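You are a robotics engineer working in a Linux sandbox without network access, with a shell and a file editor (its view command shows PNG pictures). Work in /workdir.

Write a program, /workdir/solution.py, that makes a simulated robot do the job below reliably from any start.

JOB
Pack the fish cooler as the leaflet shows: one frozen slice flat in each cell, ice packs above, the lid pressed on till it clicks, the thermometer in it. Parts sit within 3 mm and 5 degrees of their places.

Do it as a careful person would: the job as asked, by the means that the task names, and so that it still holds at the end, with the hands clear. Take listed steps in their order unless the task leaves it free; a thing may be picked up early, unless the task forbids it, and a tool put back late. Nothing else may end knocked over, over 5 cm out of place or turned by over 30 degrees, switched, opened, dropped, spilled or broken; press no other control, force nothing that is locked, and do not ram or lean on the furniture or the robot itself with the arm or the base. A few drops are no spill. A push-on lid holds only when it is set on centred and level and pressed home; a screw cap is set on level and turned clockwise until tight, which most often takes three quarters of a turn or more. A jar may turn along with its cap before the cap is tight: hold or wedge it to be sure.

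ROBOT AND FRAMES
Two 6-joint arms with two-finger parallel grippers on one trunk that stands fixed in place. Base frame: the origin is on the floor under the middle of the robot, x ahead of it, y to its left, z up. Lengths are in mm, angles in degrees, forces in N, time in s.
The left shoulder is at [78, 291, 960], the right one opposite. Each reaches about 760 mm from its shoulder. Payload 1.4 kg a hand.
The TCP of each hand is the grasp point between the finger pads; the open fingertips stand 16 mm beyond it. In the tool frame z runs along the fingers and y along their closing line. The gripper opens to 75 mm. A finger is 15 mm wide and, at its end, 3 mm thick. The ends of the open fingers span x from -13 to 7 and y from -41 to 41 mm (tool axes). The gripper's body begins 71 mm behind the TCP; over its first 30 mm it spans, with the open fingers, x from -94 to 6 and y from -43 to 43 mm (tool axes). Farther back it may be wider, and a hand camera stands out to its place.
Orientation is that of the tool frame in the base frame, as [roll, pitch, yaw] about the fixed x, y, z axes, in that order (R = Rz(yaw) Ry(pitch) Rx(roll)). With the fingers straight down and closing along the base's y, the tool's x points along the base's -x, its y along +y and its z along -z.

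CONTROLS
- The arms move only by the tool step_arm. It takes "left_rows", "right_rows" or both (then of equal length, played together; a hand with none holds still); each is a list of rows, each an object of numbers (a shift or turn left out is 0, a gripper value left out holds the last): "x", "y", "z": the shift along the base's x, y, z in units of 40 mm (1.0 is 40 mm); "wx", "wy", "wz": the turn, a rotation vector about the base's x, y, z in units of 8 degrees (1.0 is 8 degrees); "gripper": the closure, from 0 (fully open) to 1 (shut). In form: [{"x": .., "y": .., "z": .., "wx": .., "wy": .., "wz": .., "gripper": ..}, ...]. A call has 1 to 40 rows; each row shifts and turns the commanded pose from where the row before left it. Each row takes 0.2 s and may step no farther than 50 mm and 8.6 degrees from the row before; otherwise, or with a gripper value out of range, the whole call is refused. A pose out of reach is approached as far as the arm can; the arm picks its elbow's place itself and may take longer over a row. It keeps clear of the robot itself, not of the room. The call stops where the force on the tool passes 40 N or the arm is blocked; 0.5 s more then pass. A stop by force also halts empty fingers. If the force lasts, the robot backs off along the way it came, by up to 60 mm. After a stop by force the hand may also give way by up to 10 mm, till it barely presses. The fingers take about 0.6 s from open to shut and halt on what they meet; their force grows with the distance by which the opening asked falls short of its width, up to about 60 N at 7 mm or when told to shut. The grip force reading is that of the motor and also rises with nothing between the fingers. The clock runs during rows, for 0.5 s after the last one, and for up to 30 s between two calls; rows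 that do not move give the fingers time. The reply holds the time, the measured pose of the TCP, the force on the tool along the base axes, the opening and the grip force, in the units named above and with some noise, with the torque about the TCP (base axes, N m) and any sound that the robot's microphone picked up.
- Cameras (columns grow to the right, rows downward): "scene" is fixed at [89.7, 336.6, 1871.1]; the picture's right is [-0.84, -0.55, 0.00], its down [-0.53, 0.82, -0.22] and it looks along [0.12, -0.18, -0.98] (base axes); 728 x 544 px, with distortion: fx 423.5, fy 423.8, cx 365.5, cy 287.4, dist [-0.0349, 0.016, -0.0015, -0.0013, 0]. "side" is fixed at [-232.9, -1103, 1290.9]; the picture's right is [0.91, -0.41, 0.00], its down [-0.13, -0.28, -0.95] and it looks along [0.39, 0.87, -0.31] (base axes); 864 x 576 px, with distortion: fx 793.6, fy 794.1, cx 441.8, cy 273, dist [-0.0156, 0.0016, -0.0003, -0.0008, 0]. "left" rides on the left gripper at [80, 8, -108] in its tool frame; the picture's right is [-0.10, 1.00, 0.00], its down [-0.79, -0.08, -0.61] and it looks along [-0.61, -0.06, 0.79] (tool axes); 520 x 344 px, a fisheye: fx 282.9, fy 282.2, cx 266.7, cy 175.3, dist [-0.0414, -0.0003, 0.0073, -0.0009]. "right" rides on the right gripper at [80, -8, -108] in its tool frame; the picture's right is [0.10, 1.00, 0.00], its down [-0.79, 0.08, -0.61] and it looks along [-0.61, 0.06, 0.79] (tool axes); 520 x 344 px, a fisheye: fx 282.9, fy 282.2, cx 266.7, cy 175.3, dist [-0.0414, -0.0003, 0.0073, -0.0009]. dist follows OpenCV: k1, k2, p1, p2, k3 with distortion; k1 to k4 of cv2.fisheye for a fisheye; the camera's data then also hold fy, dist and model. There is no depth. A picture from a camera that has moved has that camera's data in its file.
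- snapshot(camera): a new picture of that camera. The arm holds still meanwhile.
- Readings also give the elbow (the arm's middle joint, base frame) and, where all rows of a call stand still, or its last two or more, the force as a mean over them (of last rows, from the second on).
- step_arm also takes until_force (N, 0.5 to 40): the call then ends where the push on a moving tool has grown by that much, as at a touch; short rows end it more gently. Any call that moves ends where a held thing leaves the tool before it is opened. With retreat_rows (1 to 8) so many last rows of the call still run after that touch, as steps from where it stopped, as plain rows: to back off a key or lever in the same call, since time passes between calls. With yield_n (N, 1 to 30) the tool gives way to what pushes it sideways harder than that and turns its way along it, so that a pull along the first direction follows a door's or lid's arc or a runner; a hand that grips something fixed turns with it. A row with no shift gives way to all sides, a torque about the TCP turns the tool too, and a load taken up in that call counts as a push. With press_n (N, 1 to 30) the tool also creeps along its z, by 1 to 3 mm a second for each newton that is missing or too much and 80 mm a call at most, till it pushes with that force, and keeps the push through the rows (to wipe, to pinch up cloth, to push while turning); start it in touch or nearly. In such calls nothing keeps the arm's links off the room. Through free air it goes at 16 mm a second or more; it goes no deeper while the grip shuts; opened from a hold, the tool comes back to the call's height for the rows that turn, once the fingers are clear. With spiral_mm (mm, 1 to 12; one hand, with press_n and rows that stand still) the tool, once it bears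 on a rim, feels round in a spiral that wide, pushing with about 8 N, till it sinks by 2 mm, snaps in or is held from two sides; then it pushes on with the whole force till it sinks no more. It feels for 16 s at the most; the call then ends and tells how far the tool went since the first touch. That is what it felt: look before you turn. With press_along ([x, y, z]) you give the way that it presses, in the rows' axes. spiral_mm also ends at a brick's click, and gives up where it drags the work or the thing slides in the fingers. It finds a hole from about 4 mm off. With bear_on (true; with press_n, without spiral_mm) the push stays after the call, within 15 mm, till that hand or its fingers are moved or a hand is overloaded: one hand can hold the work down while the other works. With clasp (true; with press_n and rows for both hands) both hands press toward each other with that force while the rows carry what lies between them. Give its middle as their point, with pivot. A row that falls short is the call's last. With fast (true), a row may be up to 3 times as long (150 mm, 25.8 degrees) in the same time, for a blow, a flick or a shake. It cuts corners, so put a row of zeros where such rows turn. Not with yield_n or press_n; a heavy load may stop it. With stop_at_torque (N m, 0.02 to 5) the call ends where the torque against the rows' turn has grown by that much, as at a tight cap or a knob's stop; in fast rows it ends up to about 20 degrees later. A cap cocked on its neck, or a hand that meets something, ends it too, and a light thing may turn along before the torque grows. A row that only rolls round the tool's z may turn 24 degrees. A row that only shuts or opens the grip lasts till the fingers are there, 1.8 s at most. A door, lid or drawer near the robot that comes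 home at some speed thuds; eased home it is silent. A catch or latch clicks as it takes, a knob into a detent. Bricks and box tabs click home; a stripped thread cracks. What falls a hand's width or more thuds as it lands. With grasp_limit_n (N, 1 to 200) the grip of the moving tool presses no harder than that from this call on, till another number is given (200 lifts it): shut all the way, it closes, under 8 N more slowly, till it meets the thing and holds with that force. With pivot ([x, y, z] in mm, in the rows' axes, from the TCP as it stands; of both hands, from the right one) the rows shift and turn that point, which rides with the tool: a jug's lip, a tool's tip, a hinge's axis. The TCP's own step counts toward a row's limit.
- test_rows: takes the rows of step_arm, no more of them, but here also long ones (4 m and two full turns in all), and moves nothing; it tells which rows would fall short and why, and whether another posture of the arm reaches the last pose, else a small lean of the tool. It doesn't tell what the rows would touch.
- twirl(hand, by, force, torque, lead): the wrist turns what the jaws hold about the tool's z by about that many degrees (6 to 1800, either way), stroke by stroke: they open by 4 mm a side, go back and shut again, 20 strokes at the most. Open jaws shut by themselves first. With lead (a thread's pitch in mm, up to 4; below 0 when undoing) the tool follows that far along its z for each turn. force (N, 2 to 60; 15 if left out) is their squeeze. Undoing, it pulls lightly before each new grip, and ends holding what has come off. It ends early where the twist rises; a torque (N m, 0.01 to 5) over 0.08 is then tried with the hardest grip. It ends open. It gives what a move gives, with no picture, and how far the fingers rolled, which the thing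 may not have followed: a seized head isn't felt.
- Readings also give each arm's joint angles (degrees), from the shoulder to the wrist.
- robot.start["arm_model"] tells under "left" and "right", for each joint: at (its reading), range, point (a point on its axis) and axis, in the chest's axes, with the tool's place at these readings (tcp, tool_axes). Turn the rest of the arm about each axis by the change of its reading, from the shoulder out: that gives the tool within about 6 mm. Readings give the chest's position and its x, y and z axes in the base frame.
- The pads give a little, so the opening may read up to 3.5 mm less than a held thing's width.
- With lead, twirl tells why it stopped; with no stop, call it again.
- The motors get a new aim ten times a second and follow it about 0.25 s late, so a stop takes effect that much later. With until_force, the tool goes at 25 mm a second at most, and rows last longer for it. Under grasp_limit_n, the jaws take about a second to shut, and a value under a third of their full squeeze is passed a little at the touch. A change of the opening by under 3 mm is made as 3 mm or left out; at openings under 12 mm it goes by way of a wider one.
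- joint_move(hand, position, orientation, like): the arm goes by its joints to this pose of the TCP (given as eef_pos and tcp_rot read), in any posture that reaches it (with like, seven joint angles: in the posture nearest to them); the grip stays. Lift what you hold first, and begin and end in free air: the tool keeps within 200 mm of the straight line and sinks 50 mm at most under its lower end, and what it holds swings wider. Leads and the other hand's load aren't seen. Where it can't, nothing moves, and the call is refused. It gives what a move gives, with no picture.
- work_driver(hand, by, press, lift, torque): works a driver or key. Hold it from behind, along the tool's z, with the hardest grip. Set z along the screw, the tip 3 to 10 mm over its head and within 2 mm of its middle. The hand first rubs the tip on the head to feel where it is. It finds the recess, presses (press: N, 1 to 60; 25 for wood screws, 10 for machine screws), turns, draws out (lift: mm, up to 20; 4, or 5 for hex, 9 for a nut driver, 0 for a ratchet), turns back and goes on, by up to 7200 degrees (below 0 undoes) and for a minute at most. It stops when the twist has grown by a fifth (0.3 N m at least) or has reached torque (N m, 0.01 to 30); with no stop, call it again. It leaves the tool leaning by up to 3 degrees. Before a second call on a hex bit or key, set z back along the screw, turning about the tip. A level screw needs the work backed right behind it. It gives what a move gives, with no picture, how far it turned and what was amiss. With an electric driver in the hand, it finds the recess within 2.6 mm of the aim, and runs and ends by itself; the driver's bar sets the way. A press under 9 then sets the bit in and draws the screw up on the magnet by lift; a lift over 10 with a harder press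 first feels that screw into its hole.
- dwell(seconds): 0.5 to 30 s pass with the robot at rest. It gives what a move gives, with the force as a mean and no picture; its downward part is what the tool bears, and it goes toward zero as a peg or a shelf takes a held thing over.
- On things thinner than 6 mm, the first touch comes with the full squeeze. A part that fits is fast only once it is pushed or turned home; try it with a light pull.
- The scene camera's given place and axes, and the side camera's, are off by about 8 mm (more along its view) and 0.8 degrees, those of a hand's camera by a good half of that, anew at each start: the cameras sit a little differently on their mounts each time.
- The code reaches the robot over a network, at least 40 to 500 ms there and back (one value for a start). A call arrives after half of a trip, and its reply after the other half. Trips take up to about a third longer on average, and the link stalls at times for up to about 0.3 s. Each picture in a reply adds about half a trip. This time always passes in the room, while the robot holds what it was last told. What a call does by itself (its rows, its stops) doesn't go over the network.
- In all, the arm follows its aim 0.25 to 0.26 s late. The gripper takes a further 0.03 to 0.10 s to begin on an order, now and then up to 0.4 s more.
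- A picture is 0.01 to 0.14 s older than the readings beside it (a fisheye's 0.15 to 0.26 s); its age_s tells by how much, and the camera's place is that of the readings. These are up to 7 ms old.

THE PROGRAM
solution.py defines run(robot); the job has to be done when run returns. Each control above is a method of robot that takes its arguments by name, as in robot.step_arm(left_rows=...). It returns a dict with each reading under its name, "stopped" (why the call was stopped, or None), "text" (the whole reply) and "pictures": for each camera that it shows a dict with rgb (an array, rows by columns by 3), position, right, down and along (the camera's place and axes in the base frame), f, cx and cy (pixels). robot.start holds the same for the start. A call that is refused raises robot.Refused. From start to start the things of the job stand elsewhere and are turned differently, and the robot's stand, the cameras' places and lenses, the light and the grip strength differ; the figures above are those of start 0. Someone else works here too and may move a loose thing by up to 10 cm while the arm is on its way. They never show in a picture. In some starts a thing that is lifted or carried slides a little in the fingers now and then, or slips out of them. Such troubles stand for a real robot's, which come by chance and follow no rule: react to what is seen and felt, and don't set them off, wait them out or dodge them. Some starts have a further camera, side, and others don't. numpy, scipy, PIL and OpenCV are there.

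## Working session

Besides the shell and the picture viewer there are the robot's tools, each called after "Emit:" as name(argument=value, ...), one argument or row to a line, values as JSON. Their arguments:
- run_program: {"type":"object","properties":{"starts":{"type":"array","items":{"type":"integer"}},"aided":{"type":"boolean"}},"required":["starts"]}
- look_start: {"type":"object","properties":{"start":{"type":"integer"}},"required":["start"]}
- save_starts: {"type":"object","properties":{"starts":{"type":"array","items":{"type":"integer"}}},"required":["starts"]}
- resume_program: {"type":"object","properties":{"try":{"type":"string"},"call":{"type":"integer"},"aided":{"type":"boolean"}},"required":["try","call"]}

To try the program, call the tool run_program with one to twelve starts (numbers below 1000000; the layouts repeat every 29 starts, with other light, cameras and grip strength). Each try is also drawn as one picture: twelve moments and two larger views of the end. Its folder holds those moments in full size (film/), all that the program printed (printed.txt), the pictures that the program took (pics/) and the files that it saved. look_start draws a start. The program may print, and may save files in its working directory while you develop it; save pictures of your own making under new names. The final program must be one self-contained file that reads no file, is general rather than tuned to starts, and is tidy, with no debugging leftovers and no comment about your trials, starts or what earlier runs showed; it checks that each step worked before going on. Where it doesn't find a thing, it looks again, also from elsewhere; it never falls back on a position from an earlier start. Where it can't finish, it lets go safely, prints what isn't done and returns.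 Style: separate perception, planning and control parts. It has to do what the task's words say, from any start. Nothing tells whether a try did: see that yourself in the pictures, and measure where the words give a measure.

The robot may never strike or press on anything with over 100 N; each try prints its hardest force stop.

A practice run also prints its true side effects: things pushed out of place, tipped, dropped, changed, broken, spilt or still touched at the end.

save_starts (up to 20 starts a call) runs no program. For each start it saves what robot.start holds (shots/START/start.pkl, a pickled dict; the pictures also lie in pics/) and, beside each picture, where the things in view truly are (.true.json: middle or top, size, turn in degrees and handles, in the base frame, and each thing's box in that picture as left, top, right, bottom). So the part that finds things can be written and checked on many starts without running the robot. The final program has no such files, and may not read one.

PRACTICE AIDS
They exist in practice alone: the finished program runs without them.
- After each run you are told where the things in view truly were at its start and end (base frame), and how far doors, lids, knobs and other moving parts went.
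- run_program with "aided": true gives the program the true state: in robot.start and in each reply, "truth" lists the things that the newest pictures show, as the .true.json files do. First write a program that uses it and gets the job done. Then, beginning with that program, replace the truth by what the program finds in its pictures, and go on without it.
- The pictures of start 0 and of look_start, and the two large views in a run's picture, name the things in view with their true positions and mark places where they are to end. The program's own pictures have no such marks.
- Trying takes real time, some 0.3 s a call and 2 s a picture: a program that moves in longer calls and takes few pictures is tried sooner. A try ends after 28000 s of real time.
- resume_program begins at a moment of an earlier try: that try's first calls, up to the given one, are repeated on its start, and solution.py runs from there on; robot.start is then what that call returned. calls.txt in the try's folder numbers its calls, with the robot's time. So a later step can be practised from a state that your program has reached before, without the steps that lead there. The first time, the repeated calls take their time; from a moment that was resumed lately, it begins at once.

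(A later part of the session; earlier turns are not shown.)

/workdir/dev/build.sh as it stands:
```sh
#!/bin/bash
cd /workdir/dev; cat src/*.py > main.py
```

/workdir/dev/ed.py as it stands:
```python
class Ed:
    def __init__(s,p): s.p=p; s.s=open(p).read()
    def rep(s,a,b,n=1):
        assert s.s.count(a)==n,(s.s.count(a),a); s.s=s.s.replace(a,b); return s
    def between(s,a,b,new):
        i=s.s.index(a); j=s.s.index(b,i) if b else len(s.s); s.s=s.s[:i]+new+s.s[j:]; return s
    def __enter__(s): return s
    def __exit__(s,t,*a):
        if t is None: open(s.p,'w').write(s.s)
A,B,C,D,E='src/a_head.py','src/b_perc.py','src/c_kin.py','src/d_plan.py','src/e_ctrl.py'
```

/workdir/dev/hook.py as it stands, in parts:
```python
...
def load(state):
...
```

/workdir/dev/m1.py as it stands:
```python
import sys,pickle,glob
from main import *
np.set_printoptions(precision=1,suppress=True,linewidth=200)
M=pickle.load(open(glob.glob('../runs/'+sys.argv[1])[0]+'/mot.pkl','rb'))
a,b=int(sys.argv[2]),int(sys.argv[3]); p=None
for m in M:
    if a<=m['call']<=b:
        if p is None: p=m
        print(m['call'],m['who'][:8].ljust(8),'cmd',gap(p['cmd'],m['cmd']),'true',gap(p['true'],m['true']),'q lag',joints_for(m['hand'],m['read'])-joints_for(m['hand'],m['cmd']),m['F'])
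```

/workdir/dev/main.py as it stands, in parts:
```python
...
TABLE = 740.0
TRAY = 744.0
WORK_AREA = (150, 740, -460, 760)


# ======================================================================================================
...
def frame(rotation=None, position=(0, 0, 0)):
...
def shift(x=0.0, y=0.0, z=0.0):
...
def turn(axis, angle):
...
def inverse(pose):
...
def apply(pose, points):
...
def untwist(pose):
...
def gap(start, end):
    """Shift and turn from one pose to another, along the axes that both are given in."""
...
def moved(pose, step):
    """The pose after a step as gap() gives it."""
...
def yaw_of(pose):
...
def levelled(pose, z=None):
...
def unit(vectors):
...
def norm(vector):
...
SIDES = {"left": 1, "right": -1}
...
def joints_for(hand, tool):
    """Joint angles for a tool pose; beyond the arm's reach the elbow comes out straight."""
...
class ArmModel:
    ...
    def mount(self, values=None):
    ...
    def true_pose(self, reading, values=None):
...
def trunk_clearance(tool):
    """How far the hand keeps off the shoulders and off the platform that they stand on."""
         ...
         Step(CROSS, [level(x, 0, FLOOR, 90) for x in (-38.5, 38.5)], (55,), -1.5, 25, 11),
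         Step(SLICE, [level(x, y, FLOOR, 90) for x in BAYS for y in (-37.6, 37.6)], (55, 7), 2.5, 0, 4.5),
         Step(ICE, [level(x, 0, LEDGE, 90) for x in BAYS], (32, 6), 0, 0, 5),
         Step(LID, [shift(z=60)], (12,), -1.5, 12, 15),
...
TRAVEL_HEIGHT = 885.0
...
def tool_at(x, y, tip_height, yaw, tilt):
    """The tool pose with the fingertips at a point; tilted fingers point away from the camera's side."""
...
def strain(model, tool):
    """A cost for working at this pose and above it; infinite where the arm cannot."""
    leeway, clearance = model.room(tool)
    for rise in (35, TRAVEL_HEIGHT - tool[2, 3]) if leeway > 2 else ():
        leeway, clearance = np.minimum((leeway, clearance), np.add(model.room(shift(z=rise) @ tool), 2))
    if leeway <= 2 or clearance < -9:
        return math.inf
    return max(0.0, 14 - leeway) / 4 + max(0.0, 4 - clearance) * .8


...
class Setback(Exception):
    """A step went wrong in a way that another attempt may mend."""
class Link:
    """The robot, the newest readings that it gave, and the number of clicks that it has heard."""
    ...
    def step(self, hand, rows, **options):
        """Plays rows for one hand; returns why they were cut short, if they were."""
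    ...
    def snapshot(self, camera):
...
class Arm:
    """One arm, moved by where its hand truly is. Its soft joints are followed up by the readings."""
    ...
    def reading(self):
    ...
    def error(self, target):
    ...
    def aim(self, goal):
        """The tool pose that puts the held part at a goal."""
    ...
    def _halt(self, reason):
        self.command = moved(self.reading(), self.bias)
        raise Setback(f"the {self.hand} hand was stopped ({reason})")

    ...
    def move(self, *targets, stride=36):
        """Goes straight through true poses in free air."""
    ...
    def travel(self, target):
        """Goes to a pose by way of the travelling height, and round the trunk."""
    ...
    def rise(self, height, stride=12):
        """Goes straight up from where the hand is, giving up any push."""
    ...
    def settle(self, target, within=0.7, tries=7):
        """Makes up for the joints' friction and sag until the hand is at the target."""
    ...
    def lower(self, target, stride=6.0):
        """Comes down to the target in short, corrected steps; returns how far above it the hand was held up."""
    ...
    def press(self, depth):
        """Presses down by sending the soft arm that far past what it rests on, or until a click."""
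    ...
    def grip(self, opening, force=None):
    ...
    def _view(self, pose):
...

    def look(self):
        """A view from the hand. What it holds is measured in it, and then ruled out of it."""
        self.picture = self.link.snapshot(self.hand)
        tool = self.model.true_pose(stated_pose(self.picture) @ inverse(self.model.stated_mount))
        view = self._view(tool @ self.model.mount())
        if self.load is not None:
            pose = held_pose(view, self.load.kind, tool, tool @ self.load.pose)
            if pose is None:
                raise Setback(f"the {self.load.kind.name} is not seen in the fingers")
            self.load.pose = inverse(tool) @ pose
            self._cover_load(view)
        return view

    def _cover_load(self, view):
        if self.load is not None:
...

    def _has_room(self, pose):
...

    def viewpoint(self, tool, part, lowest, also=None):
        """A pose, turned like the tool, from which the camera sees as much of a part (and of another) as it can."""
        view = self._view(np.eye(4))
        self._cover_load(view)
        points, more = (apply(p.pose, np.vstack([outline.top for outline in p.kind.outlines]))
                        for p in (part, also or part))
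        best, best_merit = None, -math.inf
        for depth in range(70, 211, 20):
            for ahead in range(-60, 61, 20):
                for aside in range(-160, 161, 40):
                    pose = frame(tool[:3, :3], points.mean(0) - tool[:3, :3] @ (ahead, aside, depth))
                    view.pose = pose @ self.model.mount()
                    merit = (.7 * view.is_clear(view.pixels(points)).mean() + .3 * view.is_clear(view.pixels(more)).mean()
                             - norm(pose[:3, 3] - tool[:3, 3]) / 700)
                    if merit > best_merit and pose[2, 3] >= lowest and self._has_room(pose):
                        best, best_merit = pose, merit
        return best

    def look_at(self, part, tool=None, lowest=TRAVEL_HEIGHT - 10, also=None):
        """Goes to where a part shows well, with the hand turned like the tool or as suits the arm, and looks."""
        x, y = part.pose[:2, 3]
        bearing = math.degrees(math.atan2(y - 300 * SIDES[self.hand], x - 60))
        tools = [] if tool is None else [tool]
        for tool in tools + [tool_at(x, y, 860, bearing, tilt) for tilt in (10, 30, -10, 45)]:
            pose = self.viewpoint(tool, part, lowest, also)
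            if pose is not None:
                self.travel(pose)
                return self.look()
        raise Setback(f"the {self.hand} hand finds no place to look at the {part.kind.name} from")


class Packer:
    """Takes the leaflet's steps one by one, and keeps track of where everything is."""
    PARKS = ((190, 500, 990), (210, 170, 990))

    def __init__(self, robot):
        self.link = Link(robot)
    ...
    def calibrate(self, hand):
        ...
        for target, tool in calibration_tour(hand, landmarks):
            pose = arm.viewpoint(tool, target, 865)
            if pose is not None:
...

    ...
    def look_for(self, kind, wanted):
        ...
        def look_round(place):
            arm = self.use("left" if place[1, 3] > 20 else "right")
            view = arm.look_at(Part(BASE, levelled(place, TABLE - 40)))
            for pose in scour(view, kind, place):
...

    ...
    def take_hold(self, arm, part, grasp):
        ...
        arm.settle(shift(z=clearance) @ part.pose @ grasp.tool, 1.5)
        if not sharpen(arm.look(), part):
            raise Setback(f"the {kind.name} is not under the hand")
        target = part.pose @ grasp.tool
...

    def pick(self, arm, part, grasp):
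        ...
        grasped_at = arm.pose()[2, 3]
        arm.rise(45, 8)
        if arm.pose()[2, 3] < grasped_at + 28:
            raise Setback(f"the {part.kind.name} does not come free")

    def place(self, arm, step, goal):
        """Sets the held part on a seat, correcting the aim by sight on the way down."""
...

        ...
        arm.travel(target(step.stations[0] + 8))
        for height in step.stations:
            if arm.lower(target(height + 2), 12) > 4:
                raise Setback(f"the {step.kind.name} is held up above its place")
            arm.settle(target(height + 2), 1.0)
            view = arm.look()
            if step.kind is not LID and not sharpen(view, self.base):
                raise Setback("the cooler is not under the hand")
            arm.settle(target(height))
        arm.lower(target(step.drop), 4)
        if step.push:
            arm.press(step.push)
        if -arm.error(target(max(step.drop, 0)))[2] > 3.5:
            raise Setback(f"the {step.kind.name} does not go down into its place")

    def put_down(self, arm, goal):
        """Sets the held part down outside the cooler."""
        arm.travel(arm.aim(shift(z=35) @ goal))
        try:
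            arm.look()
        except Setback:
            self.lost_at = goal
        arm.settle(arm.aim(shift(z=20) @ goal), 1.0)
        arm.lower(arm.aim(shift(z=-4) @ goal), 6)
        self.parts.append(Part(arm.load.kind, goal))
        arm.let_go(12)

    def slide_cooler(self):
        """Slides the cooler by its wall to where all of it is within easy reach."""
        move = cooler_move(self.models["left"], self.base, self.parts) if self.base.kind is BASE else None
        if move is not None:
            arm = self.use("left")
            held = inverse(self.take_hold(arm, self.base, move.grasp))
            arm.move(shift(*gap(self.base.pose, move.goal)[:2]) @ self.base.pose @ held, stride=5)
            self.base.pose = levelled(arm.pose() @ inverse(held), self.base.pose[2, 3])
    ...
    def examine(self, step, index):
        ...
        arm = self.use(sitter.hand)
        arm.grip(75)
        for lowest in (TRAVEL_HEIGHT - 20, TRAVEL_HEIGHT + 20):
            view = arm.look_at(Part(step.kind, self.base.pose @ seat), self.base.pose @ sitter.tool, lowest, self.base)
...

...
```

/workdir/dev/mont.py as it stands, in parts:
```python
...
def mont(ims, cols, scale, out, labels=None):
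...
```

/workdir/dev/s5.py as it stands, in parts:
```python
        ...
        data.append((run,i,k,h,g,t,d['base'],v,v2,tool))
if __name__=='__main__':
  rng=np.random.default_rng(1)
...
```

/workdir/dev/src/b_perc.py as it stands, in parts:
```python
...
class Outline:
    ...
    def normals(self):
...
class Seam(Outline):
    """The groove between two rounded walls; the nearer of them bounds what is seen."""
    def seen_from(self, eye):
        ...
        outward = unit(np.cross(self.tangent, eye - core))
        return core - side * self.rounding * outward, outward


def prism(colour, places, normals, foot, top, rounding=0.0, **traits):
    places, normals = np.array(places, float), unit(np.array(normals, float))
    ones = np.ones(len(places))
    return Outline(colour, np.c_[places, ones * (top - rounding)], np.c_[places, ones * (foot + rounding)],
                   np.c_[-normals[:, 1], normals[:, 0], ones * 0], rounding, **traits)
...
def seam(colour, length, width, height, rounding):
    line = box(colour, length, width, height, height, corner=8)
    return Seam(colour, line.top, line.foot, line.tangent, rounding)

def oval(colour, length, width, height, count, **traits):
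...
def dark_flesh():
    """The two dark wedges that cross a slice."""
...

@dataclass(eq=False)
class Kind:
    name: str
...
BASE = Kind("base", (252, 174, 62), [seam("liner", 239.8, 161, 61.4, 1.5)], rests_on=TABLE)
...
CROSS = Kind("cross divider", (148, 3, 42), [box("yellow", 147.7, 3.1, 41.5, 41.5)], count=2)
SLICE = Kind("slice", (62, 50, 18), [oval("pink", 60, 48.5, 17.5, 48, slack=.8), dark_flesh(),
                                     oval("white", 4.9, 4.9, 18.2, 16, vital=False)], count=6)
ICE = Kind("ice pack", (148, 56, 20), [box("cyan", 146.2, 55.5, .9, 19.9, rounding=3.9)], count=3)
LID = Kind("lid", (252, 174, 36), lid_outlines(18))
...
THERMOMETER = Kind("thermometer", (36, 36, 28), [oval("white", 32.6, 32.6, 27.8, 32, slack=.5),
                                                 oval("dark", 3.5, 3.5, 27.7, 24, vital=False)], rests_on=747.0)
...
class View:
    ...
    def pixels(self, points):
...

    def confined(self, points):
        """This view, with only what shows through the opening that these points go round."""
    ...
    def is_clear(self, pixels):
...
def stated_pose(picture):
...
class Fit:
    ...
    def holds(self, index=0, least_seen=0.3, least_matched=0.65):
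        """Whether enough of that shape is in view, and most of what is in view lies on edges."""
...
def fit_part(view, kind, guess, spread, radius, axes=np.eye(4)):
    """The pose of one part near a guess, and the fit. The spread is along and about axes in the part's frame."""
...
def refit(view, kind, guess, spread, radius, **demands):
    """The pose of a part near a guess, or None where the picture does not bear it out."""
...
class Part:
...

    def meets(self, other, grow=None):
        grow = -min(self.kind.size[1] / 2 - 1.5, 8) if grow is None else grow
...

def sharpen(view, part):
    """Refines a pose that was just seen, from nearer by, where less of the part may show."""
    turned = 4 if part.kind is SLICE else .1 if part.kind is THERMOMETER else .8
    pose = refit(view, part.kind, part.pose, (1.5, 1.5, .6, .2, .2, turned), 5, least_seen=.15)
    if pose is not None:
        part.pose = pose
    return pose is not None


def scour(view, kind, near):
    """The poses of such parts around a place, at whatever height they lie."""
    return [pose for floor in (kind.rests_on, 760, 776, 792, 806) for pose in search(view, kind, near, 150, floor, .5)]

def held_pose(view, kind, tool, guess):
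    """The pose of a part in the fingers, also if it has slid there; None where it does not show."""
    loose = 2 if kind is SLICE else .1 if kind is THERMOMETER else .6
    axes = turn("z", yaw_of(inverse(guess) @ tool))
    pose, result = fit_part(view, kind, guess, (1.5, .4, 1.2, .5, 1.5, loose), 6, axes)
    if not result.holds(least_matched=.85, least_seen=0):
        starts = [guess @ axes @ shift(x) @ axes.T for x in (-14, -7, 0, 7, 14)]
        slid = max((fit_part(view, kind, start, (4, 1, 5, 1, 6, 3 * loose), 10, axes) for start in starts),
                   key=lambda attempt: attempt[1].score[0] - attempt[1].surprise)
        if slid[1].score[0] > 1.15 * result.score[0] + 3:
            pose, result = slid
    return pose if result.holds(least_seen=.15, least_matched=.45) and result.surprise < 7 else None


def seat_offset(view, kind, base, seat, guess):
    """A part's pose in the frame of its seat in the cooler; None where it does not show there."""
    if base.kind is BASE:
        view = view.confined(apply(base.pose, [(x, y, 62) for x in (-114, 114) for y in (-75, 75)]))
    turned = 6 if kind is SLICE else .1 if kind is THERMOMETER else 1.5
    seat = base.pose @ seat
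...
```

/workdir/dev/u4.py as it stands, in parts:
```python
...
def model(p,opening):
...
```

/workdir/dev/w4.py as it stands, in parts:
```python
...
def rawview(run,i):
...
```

```bash
cd /workdir/dev; python3 - <<'EOF'
from ed import *
with Ed(B) as e:
    e.rep('''        return core - side * self.rounding * outward, outward

''','''        return core - side * self.rounding * outward, outward

    def trusted(self, eye):
        sight = eye - self.top
        return sight[:, 2] > -.36 * (sight * self.normals()).sum(1)

''')
    e.rep("return Seam(colour, line.top, line.foot, line.tangent, rounding)","return Seam(colour, line.top, line.foot, line.tangent, rounding, slack=.2)")
    e.between("def sharpen(","def scour(",'''def sharpen(view, part):
    """Refines a pose that was just seen, from nearer by, where less of the part may show."""
    turned = 4 if part.kind is SLICE else .1 if part.kind is THERMOMETER else .8
    radius = 22 if part.kind is BASE else 7
    pose = refit(view, part.kind, part.pose, (2.5, 2.5, 1.5, .3, .3, turned), radius, least_seen=.15)
    if pose is not None:
        part.pose = pose
    return pose is not None


''')
EOF
./build.sh; cat > s7.py <<'EOF'
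from s5 import *
S=[]
for run,i,k,h,g,t,b,v,v2,tool in data:
    if k is SLICE and not (run.endswith('t5') and 52<=i<=56):
        Bp=Part(BASE,b)
        if not sharpen(v2,Bp): Bp.pose=refit(v2,BASE,b,(4,4,3,.3,.3,1),22)
        sharpen(v2,Bp); tr=frame(g[:3,:3],apply(Bp.pose,t[:3,3])); S.append((run,i,v,g,tr,tool))
def ev(name,outl,spread=(4,.6,4,.5,1.2,2),rad=6):
    k=replace(SLICE,outlines=outl); E=[];M=[]
    for run,i,v,g,tr,tool in S:
        axes=turn('z',yaw_of(inverse(g)@tool)); p,r=fit_part(v,k,g,spread,rad,axes)
        ray=unit(tr[:3,3]-v.pose[:3,3]); side=tool[:3,1]; up=np.cross(ray,side); e=p[:3,3]-tr[:3,3]
        E.append((e@ray,e@up,e@side)); M.append(r.matched[0]/r.in_view[0])
    E=np.array(E); print(name,'mean',E.mean(0).round(2).tolist(),'sd',E.std(0).round(2).tolist(),'match',np.percentile(M,[0,25,50]).round(2).tolist()); return E
bone=oval("white", 4.9, 4.9, 18.2, 16, vital=False)
if __name__=='__main__':
  E=ev('tight',SLICE.outlines,(1.5,.4,1.2,.5,1.5,2)); print(E[:,0].round(1))
  for L,W,sl in ((60,48.5,.8),(60,48.5,.4),(60.6,49,.4),(61,49.4,.4),(61,49.4,.8),(60,49.4,.4),(61,48.5,.4)):
    E=ev(f'{L} {W} {sl}',[oval("pink", L, W, 17.5, 48, slack=sl),dark_flesh(),bone])
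  print(E[:,0].round(1))
EOF
python3 s7.py
```

```text
tight mean [1.84, 0.45, -0.53] sd [1.78, 0.52, 0.76] match [0.53, 0.68, 0.88]
[ 2.   3.   3.3  3.3  2.6  2.7  3.4  3.3 -0.   0.4 -0.1  0.6  1.4  1.5  1.9  1.5  2.9  2.7  1.7  1.5 -0.6 -0.1  3.2  2.8  5.7  5.5  4.8  5.   1.1 -0.1 -1.2  0.  -1.   0.1  0.7  0.6]
60 48.5 0.8 mean [1.55, 0.41, -0.5] sd [1.58, 0.49, 0.76] match [0.47, 0.67, 0.88]
60 48.5 0.4 mean [1.4, 0.37, -0.49] sd [1.5, 0.48, 0.76] match [0.47, 0.65, 0.88]
60.6 49 0.4 mean [2.32, 0.42, -0.51] sd [1.47, 0.48, 0.74] match [0.47, 0.66, 0.88]
61 49.4 0.4 mean [2.96, 0.47, -0.52] sd [1.45, 0.48, 0.74] match [0.5, 0.68, 0.87]
61 49.4 0.8 mean [2.95, 0.49, -0.53] sd [1.52, 0.49, 0.75] match [0.5, 0.68, 0.88]
60 49.4 0.4 mean [1.86, 0.41, -0.48] sd [1.55, 0.48, 0.74] match [0.53, 0.68, 0.91]
61 48.5 0.4 mean [2.44, 0.42, -0.53] sd [1.46, 0.48, 0.75] match [0.45, 0.67, 0.88]
[ 1.9  3.1  3.1  4.3  2.3  2.2  2.4  2.8  2.2  2.7  0.7  1.1  2.2  3.   1.6  2.1  3.4  4.6  2.6  2.   0.4  0.1  2.7  2.3  4.8  5.4  5.   5.6  3.6  1.5 -0.9  0.7  1.9  1.1  1.8  1.5]
```

```bash
cd /workdir; ls runs/015_start0 | head -30; grep -rhi "out of reach" --include=*.txt runs | cut -c1-330 | sort | uniq -c | sort -rn | head -12; grep -rhi "stopped in" --include=*.txt runs | cut -c1-300 | sort | uniq -c | sort -rn | head -12; cd dev; python3 m1.py 015_start0 472 480; python3 m1.py 015_start0 594 599
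```

```text
calls.txt
film
film.png
log.txt
main_copy.py
mot.pkl
o
pics
printed.txt
raw
solution.py
state_147.pkl
state_196.pkl
state_199.pkl
state_243.pkl
state_280.pkl
state_317.pkl
state_349.pkl
state_388.pkl
state_436.pkl
state_45.pkl
state_466.pkl
state_476.pkl
state_519.pkl
state_522.pkl
state_579.pkl
state_597.pkl
state_648.pkl
state_658.pkl
state_660.pkl
      1 [475/847s] SETBACK the left hand was stopped (out of reach)
      1 [475/847s]    !! out of reach []
      1 Setback: the left hand was stopped (out of reach).
      3 Setback: the left hand was stopped (stopped in row 5 (left hand): the arm was blocked (hand on something outside); the commanded pose is now the measured one).
      2 Setback: the left hand was stopped (stopped in row 5 (left hand): the arm was blocked (forearm on the other arm); the commanded pose is now the measured one).
      1 [744/1422s] SETBACK the left hand was stopped (stopped in row 5 (left hand): the arm was blocked (forearm on the other arm); the commanded pose is now the measured one)
      1 [744/1422s]    !! stopped in row 5 (left hand): the arm was blocked (forearm on the other arm); the commanded pose is now the measured one ['stops so far: 6, the hardest at 40 N', 'stopped in row 5 (left hand): the arm was blocked (forearm on the other arm); the commanded pose is now the measured on
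      1 [742/1418s] SETBACK the left hand was stopped (stopped in row 5 (left hand): the arm was blocked (forearm on the other arm); the commanded pose is now the measured one)
      1 [742/1418s]    !! stopped in row 5 (left hand): the arm was blocked (forearm on the other arm); the commanded pose is now the measured one ['stops so far: 5, the hardest at 40 N', 'stopped in row 5 (left hand): the arm was blocked (forearm on the other arm); the commanded pose is now the measured on
      1 [740/1415s] SETBACK the left hand was stopped (stopped in row 5 (left hand): the arm was blocked (hand on something outside); the commanded pose is now the measured one)
      1 [740/1415s]    !! stopped in row 5 (left hand): the arm was blocked (hand on something outside); the commanded pose is now the measured one ['stops so far: 4, the hardest at 40 N', 'stopped in row 5 (left hand): the arm was blocked (hand on something outside); the commanded pose is now the measured 
      1 [738/1412s] SETBACK the left hand was stopped (stopped in row 5 (left hand): the arm was blocked (hand on something outside); the commanded pose is now the measured one)
      1 [738/1412s]    !! stopped in row 5 (left hand): the arm was blocked (hand on something outside); the commanded pose is now the measured one ['stops so far: 3, the hardest at 40 N', 'stopped in row 5 (left hand): the arm was blocked (hand on something outside); the commanded pose is now the measured 
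      1 [736/1409s] SETBACK the left hand was stopped (stopped in row 5 (left hand): the arm was blocked (hand on something outside); the commanded pose is now the measured one)
      1 [736/1409s]    !! stopped in row 5 (left hand): the arm was blocked (hand on something outside); the commanded pose is now the measured one ['stops so far: 2, the hardest at 40 N', 'stopped in row 5 (left hand): the arm was blocked (hand on something outside); the commanded pose is now the measured 
472 settle   cmd [0. 0. 0. 0. 0. 0.] true [0. 0. 0. 0. 0. 0.] q lag [ 0.7 -0.5  0.4 -0.3  0.3  0.7] [-3.0, 5.5, 0.9]
474 settle   cmd [-1.3 -0.9 -2.5  0.2 -0.   0. ] true [-2.  -0.7 -1.4  0.1  0.1 -0.1] q lag [ 0.6 -0.8  0.6 -0.3  0.4  0.8] [-0.6, 0.5, 0.3]
475 lower    cmd [-1.  -1.2 -8.5  0.2 -0.1  0.2] true [-2.  -0.7 -1.5  0.1  0.1 -0.1] q lag [ 0.7 -1.5  0.4  0.5  0.5  0.9] [0.8, -0.4, 0.3]
476 _follow  cmd [ 0.7 -0.7 76.7 -0.5  0.1 -0.3] true [-2.7 -1.  68.   0.9  0.4 -0.1] q lag [ 0.2  1.1 -0.5  0.2 -0.   0. ] [0.4, -0.6, -0.7]
477 _follow  cmd [15.5 10.  46.1 -3.7  3.6 -0.3] true [10.   8.2 40.1 -2.1  3.9  0. ] q lag [-0.1  1.4 -1.8  1.3 -0.4 -0.2] [2.7, -4.5, -1.0]
479 _follow  cmd [ 5.3  1.3  6.  -4.   3.7 -0.3] true [ 2.3  0.6  6.9 -3.3  3.5  0.1] q lag [ 0.1 -0.3 -0.5  0.6 -0.4  0. ] [0.6, 0.3, 1.2]
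480 settle   cmd [ 4.5  1.4  1.6 -3.8  4.1 -0.3] true [ 1.4  0.7 -0.9 -2.8  4.   0.2] q lag [ 0.1  0.4 -0.9  0.8 -0.4 -0. ] [-4.3, 7.7, 0.2]
594 grip     cmd [0. 0. 0. 0. 0. 0.] true [0. 0. 0. 0. 0. 0.] q lag [ 0.3  0.  -0.3 -0.5  0.7  0.1] [-1.0, 0.8, 1.6]
595 _follow  cmd [ 2.4 -1.5 49.3 -0.6 -0.3 -0.3] true [-3.7  5.6 29.2  1.5  1.3 -0.1] q lag [ 0.2  1.7  0.5 -0.1  0.5 -0.1] [-1.1, 2.2, -2.9]
596 _follow  cmd [-111.3  466.5  173.1    2.8   -2.1   -5.1] true [-16.6  53.7 122.4   1.7   3.    0. ] q lag [-62.1  68.9 -73.2  20.9 -36.4 -58.6] [-5.7, 5.9, -1.0]
597 _follow  cmd [-111.3  466.5  173.1    2.8   -2.1   -5.1] true [-121.4  454.4  167.7    0.1    0.    -4.6] q lag [-0.1  0.9 -0.1 -0.2 -0.4 -0.3] [1.9, -0.3, 0.2]
598 _follow  cmd [-186.7  331.   133.1   -1.4   26.3   -1.6] true [-196.8  326.   133.5   -2.6   27.3   -0.4] q lag [ 0.1  0.4  0.7 -0.8  0.3 -0.3] [-0.8, 0.6, 0.3]
```

```bash
cd /workdir; cp solution.py /tmp/sol_dev.py; cat solution.py; cat > solution.py <<'EOF'
import sys,pickle; sys.path.insert(0,'/workdir/dev')
from main import *
np.set_printoptions(precision=1,suppress=True,linewidth=200)
def run(robot):
    M=pickle.load(open('/workdir/runs/015_start0/mot.pkl','rb'))
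    L=Link(robot); a=Arm(L,'left')
    for m in M:
        if m['call'] in (474,475,488):
            for dz in (0,-10,-20):
                T=shift(z=dz)@m['cmd']; print(m['call'],T[:3,3],joints_for('left',T),trunk_clearance(T))
                up=shift(z=120)@T
                rows=[dict(zip(("x","y","z","wx","wy","wz"),map(float,gap(p,q)/(40,40,40,8,8,8)))) for p,q in ((a.reading(),up),(up,T))]
                print(robot.test_rows(left_rows=rows)['text'][:400])
EOF
```

```text
import sys; sys.path.insert(0,'/workdir/dev')
import hook
from main import *
def run(robot):
    hook.ST['max_sb']=7
    hook.go(robot,lambda P:print('LEFT',[s.kind.name for s in P.pack()]))
```

Emit:
run_program(
  starts=[0],
  aided=true,
)

```text
start 0: the program ran to its end; ended at 5 s after 9 calls; force stops 0; side effects: none; picture: runs/016_start0/film.png
truly, at the start (base frame, mm): blue cooler base middle [415.0, 180.0, 771.0], turned -90.0 degrees; long divider middle [314.0, 478.0, 756.0], turned -89.0 degrees; cross divider middle [273.0, 523.0, 765.0], turned -89.0 degrees; cross divider middle [233.0, 523.0, 765.0], turned -89.0 degrees; frozen fish slice middle [249.0, -39.0, 753.0], turned -78.0 degrees; frozen fish slice middle [256.0, -130.0, 753.0], turned -92.0 degrees; frozen fish slice middle [256.0, -243.0, 753.0], turned 120.0 degrees; frozen fish slice middle [331.0, -32.0, 753.0], turned -95.0 degrees; frozen fish slice middle [338.0, -124.0, 753.0], turned -81.0 degrees; frozen fish slice middle [346.0, -215.0, 753.0], turned 90.0 degrees; ice pack middle [461.0, -22.0, 754.0], turned -86.0 degrees; ice pack middle [468.0, -114.0, 754.0], turned -86.0 degrees; ice pack middle [475.0, -206.0, 754.0], turned -86.0 degrees; round thermometer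 middle [255.0, 388.0, 761.0], turned -89.0 degrees; white cooler lid middle [442.0, 480.0, 762.0], turned -89.0 degrees; right fish tray middle [382.0, -121.0, 745.0], turned -86.0 degrees
truly, at the end (base frame, mm): blue cooler base middle [415.0, 180.0, 771.0], turned -90.0 degrees; long divider middle [314.0, 478.0, 756.0], turned -89.0 degrees; cross divider middle [273.0, 523.0, 765.0], turned -89.0 degrees; cross divider middle [233.0, 523.0, 765.0], turned -89.0 degrees; frozen fish slice middle [249.0, -39.0, 753.0], turned -78.0 degrees; frozen fish slice middle [256.0, -130.0, 753.0], turned -92.0 degrees; frozen fish slice middle [256.0, -243.0, 753.0], turned 120.0 degrees; frozen fish slice middle [331.0, -32.0, 753.0], turned -95.0 degrees; frozen fish slice middle [338.0, -124.0, 753.0], turned -81.0 degrees; frozen fish slice middle [346.0, -215.0, 753.0], turned 90.0 degrees; ice pack middle [461.0, -22.0, 754.0], turned -86.0 degrees; ice pack middle [468.0, -114.0, 754.0], turned -86.0 degrees; ice pack middle [475.0, -206.0, 754.0], turned -86.0 degrees; round thermometer middle [255.0, 388.0, 761.0], turned -89.0 degrees; white cooler lid middle [442.0, 480.0, 762.0], turned -89.0 degrees; right fish tray middle [382.0, -121.0, 745.0], turned -86.0 degrees
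474 [ 256.9 -131.3  790.1] [-66.7  52.5  57.2  64.8  10.4  68.2] -2.4444314462440957
left hand would fall short: row 2 (row 2: the arm would meet the robot's body; short by 5.0 mm and 0.0 degrees; no clear posture reaches the last pose from here; it does with the tool turned by [10.0, 10.0, -3.0] degrees about the base axes)
474 [ 256.9 -131.3  780.1] [-66.7  53.4  58.   63.2  10.4  68.2] -6.3392568455328515
left hand would fall short: row 2 (row 2: the arm would meet the robot's body; short by 15.0 mm and 0.0 degrees; no clear posture reaches the last pose from here; it does with the tool turned by [10.0, 10.0, -3.0] degrees about the base axes)
474 [ 256.9 -131.3  770.1] [-66.7  54.4  58.6  61.6  10.4  68.2] -8.831171375145189
left hand would fall short: row 2 (row 2: the arm would meet the robot's body; short by 25.0 mm and 0.0 degrees; no clear posture reaches the last pose from here; it does with the tool turned by [10.0, 10.0, -3.0] degrees about the base axes)
475 [ 257.3 -131.5  784.1] [-66.7  53.2  57.4  63.9  10.2  68.1] -4.699737011054211
left hand would fall short: row 2 (row 2: the arm would meet the robot's body; short by 10.0 mm and 0.0 degrees; no clear posture reaches the last pose from here; it does with the tool turned by [10.0, 10.0, -3.0] degrees about the base axes)
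475 [ 257.3 -131.5  774.1] [-66.7  54.1  58.1  62.3  10.2  68.1] -7.75216007804012
left hand would fall short: row 2 (row 2: the arm would meet the robot's body; short by 20.0 mm and 0.0 degrees; no clear posture reaches the last pose from here; it does with the tool turned by [10.0, 10.0, -3.0] degrees about the base axes)
475 [ 257.3 -131.5  764.1] [-66.7  55.1  58.6  60.8  10.2  68.1] -9.291987320664155
left hand would fall short: row 2 (row 2: the arm would meet the robot's body; short by 30.0 mm and 0.0 degrees; no clear posture reaches the last pose from here; it does with the tool turned by [10.0, 10.0, -3.0] degrees about the base axes)
488 [ 264.  -128.9  781.1] [-63.9  51.5  61.4  60.   15.8  71.1] 7.220126834829529
every row is in reach
488 [ 264.  -128.9  771.1] [-63.9  52.4  62.   58.5  15.8  71.1] 4.557625171129686
every row is in reach
488 [ 264.  -128.9  761.1] [-63.9  53.5  62.5  56.9  15.8  71.1] 3.1760271805608795
every row is in reach
```

```bash
cd /workdir/dev; cp /tmp/sol_dev.py ../solution.py; python3 - <<'EOF'
from ed import *
with Ed(A) as e:
    e.rep("WORK_AREA = (150, 740, -460, 760)\n","WORK_AREA = (150, 740, -460, 760)\nPLATFORM_EDGE = (172.0, 875.0)      # x and z of the edge of the trunk that hides what lies near it\n")
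with Ed(B) as e:
    e.rep('oval("pink", 60, 48.5, 17.5, 48, slack=.8)','oval("pink", 59.4, 48, 17.5, 48, slack=.7)')
    e.rep('''    def confined(self, points):''','''    def cover_trunk(self):
        x, z = PLATFORM_EDGE
        if self.pose[2, 3] > z:
            corners = np.array([(x, -425, z), (x, 425, z), (-150, 425, z), (-150, -425, z)])
            rim = np.vstack([np.linspace(a, b, 120) for a, b in zip(corners, np.roll(corners, -1, 0))])
            cv2.fillPoly(self.clear, [np.round(self.pixels(rim)).astype(np.int32)], 0)

    def share_shown(self, points):
        """The share of some points that neither the hand nor the trunk hides."""
        (x, z), eye = PLATFORM_EDGE, self.pose[:3, 3]
        over_edge = (eye[0] >= x) | ((points[:, 0] - eye[0]) * (eye[2] - z) > (x - eye[0]) * (eye[2] - points[:, 2]))
        return float(np.mean(over_edge & self.is_clear(self.pixels(points))))

    def confined(self, points):''')
    e.rep('''    def meets(self, other, grow=None):''','''    def marks(self):
        """Points on what the part is known by."""
        return apply(self.pose, np.vstack([outline.top for outline in self.kind.outlines if outline.vital]))

    def meets(self, other, grow=None):''')
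    e.between("def held_pose(","def seat_offset(",'''def held_pose(view, kind, tool, guess):
    """The pose of a part in the fingers, also if it has slid there; None where it does not show."""
    def in_picture(pose):
        return view.pixels(apply(pose, kind.corners()))

    loose = 2 if kind is SLICE else .1 if kind is THERMOMETER else .6
    axes = turn("z", yaw_of(inverse(guess) @ tool))
    pose, result = fit_part(view, kind, guess, (2, .4, 2, .5, 1.3, loose), 6, axes)
    if not result.holds(least_matched=.85, least_seen=0):
        starts = [guess @ axes @ shift(x) @ axes.T for x in (-14, -7, 0, 7, 14)]
        slid, better = max((fit_part(view, kind, start, (4, 1, 5, 1, 6, 3 * loose), 10, axes) for start in starts),
                           key=lambda attempt: attempt[1].score[0] - attempt[1].surprise)
        if better.score[0] > 1.15 * result.score[0] + 3 and abs(in_picture(slid) - in_picture(pose)).max() > 4:
            pose, result = slid, better
    shows = result.score[0] > 40 or result.holds(least_seen=.15, least_matched=.45)
    return pose if shows and result.surprise < 7 else None


''')
with Ed(D) as e:
    e.rep("return max(0.0, 14 - leeway) / 4 + max(0.0, 4 - clearance) * .8","return max(0.0, 14 - leeway) / 4 + max(0.0, 14 - clearance) * .1 + max(0.0, 4 - clearance) * .7")
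    e.rep("(55, 7), 2.5, 0, 4.5)","(55,), 2.5, 0, 4.5)")
    e.rep("(32, 6), 0, 0, 5)","(32,), 0, 0, 5)")
    e.rep('''@dataclass(eq=False)
class Grasp:''','''def tucked(kind, end, past, height):
    """A part over its seat with one end dipped; that end's foot is so high, and so far past its place."""
    half = kind.size[0] / 2
    return shift(end * (half + past), 0, height) @ turn("y", 7 * end) @ shift(-end * half)


@dataclass(eq=False)
class Grasp:''')
with Ed(E) as e:
    e.rep('''        self.command = moved(self.reading(), self.bias)
        raise''','''        self.command = self.reading() if "now the measured" in reason else moved(self.reading(), self.bias)
        if "left the tool" in reason:
            self.link.step(self.hand, [{"x": 0.0}] * 4)
        raise''')
    e.between("    def look(self):","    def _cover_load(",'''    def look(self, at_load=True):
        """A view from the hand. What it holds is measured in it, and then ruled out of it."""
        self.picture = self.link.snapshot(self.hand)
        tool = self.model.true_pose(stated_pose(self.picture) @ inverse(self.model.stated_mount))
        view = self._view(tool @ self.model.mount())
        if self.load is not None and at_load:
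            pose = held_pose(view, self.load.kind, tool, tool @ self.load.pose)
            if pose is None:
                raise Setback(f"the {self.load.kind.name} is not seen in the fingers")
            self.load.pose = inverse(tool) @ pose
        self._cover_load(view)
        view.cover_trunk()
        return view

''')
    e.between("    def viewpoint(","class Packer:",'''    def viewpoint(self, tool, part, lowest, also=None):
        """A pose, turned like the tool, that shows as much of a part (and of another) as can be, and that share."""
        view = self._view(np.eye(4))
        self._cover_load(view)
        points, more = part.marks(), (also or part).marks()
        best, best_merit = (None, 0.0), -math.inf
        for depth in range(70, 211, 20):
            for ahead in range(-60, 61, 20):
                for aside in range(-160, 161, 40):
                    pose = frame(tool[:3, :3], points.mean(0) - tool[:3, :3] @ (ahead, aside, depth))
                    view.pose = pose @ self.model.mount()
                    shown = view.share_shown(points)
                    merit = .7 * shown + .3 * view.share_shown(more) - norm(pose[:3, 3] - tool[:3, 3]) / 700
                    if merit > best_merit and pose[2, 3] >= lowest and self._has_room(pose):
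                        best, best_merit = (pose, shown), merit
        return best

    def look_at(self, part, tool=None, lowest=TRAVEL_HEIGHT - 10, also=None):
        """Goes to where a part shows well, with the hand turned like the tool or as suits the arm, and looks."""
        x, y = part.pose[:2, 3]
        bearing = math.degrees(math.atan2(y - 300 * SIDES[self.hand], x - 60))
        tools = [tool_at(x, y, 860, bearing + roll, tilt) for roll in (0, -30, 30) for tilt in (10, 30, -10, 45)]
        best, most = None, 0.0
        for turned in tools if tool is None else [tool] + tools:
            pose, shown = self.viewpoint(turned, part, lowest, also)
            best, most = (pose, shown) if shown > most + .1 else (best, most)
            if most > (.4 if self.load else .6):
                break
        if best is None:
            raise Setback(f"the {self.hand} hand finds no place to look at the {part.kind.name} from")
        self.travel(best)
        return self.look()


''')
    e.rep("pose = arm.viewpoint(tool, target, 865)","pose, _ = arm.viewpoint(tool, target, 865)")
    e.rep('''            view = arm.look_at(Part(BASE, levelled(place, TABLE - 40)))''','''            arm.grip(75)
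            view = arm.look_at(Part(BASE, levelled(place, TABLE - 40)))''')
    e.rep('''        if not sharpen(arm.look(), part):
            raise''','''        view = arm.look()
        if view.share_shown(part.marks()) > .3 and not sharpen(view, part):
            raise''')
    e.rep('''        arm.rise(45, 8)
        if arm.pose()[2, 3] < grasped_at + 28:''','''        arm.rise(50, 8)
        if arm.pose()[2, 3] < grasped_at + 22:''')
    e.between("        for height in step.stations:","    def put_down(",'''        for height in step.stations:
            if arm.lower(target(height + 2), 12) > 4:
                raise Setback(f"the {step.kind.name} is held up above its place")
            arm.settle(target(height + 2), 1.0)
            view = arm.look(at_load=height == step.stations[0])
            if step.kind is not LID and not sharpen(view, self.base):
                raise Setback("the cooler is not under the hand")
            arm.settle(target(height))
        if step.kind is ICE:
            self.tuck_in(arm, self.base.pose @ goal)
        if not step.push and arm.lower(target(step.drop + 3), 8) < 3:
            arm.settle(target(step.drop + 2), tries=4)
        arm.lower(target(step.drop), 4)
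        if step.push:
            arm.press(step.push)
        if -arm.error(target(max(step.drop, 0)))[2] > 3.5:
            raise Setback(f"the {step.kind.name} does not go down into its place")

    @staticmethod
    def tuck_in(arm, seat):
        """Dips one end of a pack that barely fits into the cooler, and lets it down along that wall."""
        def target(end, past, height):
            return arm.aim(seat @ tucked(arm.load.kind, end, past, height))

        end = min((1, -1), key=lambda end: strain(arm.model, target(end, 0, 3)) + 2 * target(end, 0, 3)[2, 2])
        arm.move(target(end, -5, 32), stride=8)
        arm.settle(target(end, -5, 32), 1.5)
        for past, height in ((-5, 19), (2, 3)):
            arm.settle(target(end, past, 32 if past < 0 else 19), 1.0, 3)
            if arm.lower(target(end, past, height), 7) > 4:
                raise Setback(f"the {arm.load.kind.name} catches on the rim")

''')
EOF
./build.sh; python3 w5.py sli 015_start5 | tail -16
```

```text
_start5 41 sli h166 tilt 24 err [-1.2 -4.6 -1.8] load 21/34 sc55 [-1.3 -0.1 -0.2 -0.  -0.9  0.4] base True 157/157 [-0.5  1.9 -1. ]
_start5 42 sli h 69 tilt 23 err [-0.9 -4.4 -2.7] load 24/35 sc58 [-0.4 -0.   0.4 -0.  -0.8  0.2] base True 67/67 [ 0.6 -2.7  1.7]
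_start5 43 sli h111 tilt 22 err [-1.7 -4.2 -2. ] load 27/35 sc62 [-0.3  0.1  0.2  0.  -0.1  0. ] base True 138/138 [ 0.4 -2.9 -0.2]
_start5 44 sli h 68 tilt 22 err [-1.  -3.6 -2.7] load 29/35 sc64 [-0.4  0.   0.2 -0.  -0.1 -0. ] base True 65/65 [ 0.4 -0.8  2. ]
_start5 49 sli h169 tilt 28 err [-1.7 -1.3 -1.2] load 15/32 sc51 [-0.3  0.1 -0.8 -0.1  0.1 -0. ] base True 155/155 [-0.3 -0.6  2. ]
_start5 50 sli h 67 tilt 28 err [-1.8 -0.6  0.4] load 18/33 sc54 [-0.2  0.  -0.1 -0.1  0.4  0.2] base True 129/131 [-1.2  2.5  1. ]
_start5 52 sli h128 tilt 28 err [-0.9 -0.1 -1.5] load 2/34 sc3 none base True 138/138 [ 2.2 -3.2 -0.4]
_start5 53 sli h 68 tilt 30 err [-0.9 -7.5 -3.5] load 19/36 sc55 [ 0.3 -0.1  0.2  0.   0.2 -0.1] base True 128/135 [-2.8  2.4  0.2]
_start5 55 sli h161 tilt 30 err [ 0.6 -7.9 -4.6] load 0/36 sc19 none base True 158/158 [ 1.3 -2.  -0.3]
_start5 56 sli h161 tilt 30 err [ 0.5 -7.9 -4.6] load 0/36 sc19 none base True 158/158 [ 1.3 -2.  -0.4]
_start5 60 sli h171 tilt 28 err [0.2 1.6 0.4] load 16/33 sc50 [-0.2  0.1  0.3 -0.  -0.3 -0.1] base True 157/157 [ 0.1 -1.2 -0.7]
_start5 61 sli h 71 tilt 28 err [0.6 0.2 0.3] load 17/33 sc52 [-0.1  0.   0.2  0.  -0.5 -0.2] base True 133/133 [-1.5  1.   0.6]
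_start5 63 sli h131 tilt 26 err [-0.3  1.   0.2] load 19/34 sc54 [ 1.2 -0.   0.5  0.   1.   0.1] base True 139/139 [ 2.3 -2.2 -0.1]
_start5 64 sli h 69 tilt 27 err [ 0.1 -0.1  0.3] load 18/33 sc53 [ 0.  -0.   0.   0.  -0.2  0.1] base True 130/130 [-2.2  2.5  0.6]
slice 6 rms [1.  3.9 2.1]
```

```bash
cd /workdir/dev; cat > s8.py <<'EOF'
from w5 import *
from mont import mont
ims=[]
for i in (50,52,53,55):
    d,m,tool,v=rawview('015_start5',i)
    im=cv2.resize(d['pic']['rgb'][60:220,170:360,::-1].copy(),None,fx=4,fy=4,interpolation=cv2.INTER_CUBIC); im=cv2.convertScaleAbs(im,alpha=1.6)
    g=tool@d['load'][1]; hp=held_pose(v,SLICE,tool,g)
    for p,c in ((g,(0,0,255)),(hp,(0,255,0))):
        if p is None: continue
        for o in SLICE.outlines:
            for u in v.pixels(apply(p,o.top)): cv2.circle(im,tuple(np.round((u-(170,60)+.5)*4-.5).astype(int)),2,c,-1)
    ims.append(im); print(i,d['reply']['right_grip_width'],untwist(d['load'][1]))
mont(ims,2,1.0,'/workdir/v/a.png')
EOF
python3 s8.py
```

```text
50 49.0 [  5.6  -0.1  25.4 174.5  -0.1 -43.7]
52 49.0 [  6.7  -0.1  25.9 174.5  -1.  -43.1]
53 49.0 [  1.9   0.   30.9 173.5  -1.1 -47.3]
55 48.8 [  2.    0.1  30.9 173.5  -0.9 -47.3]
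```

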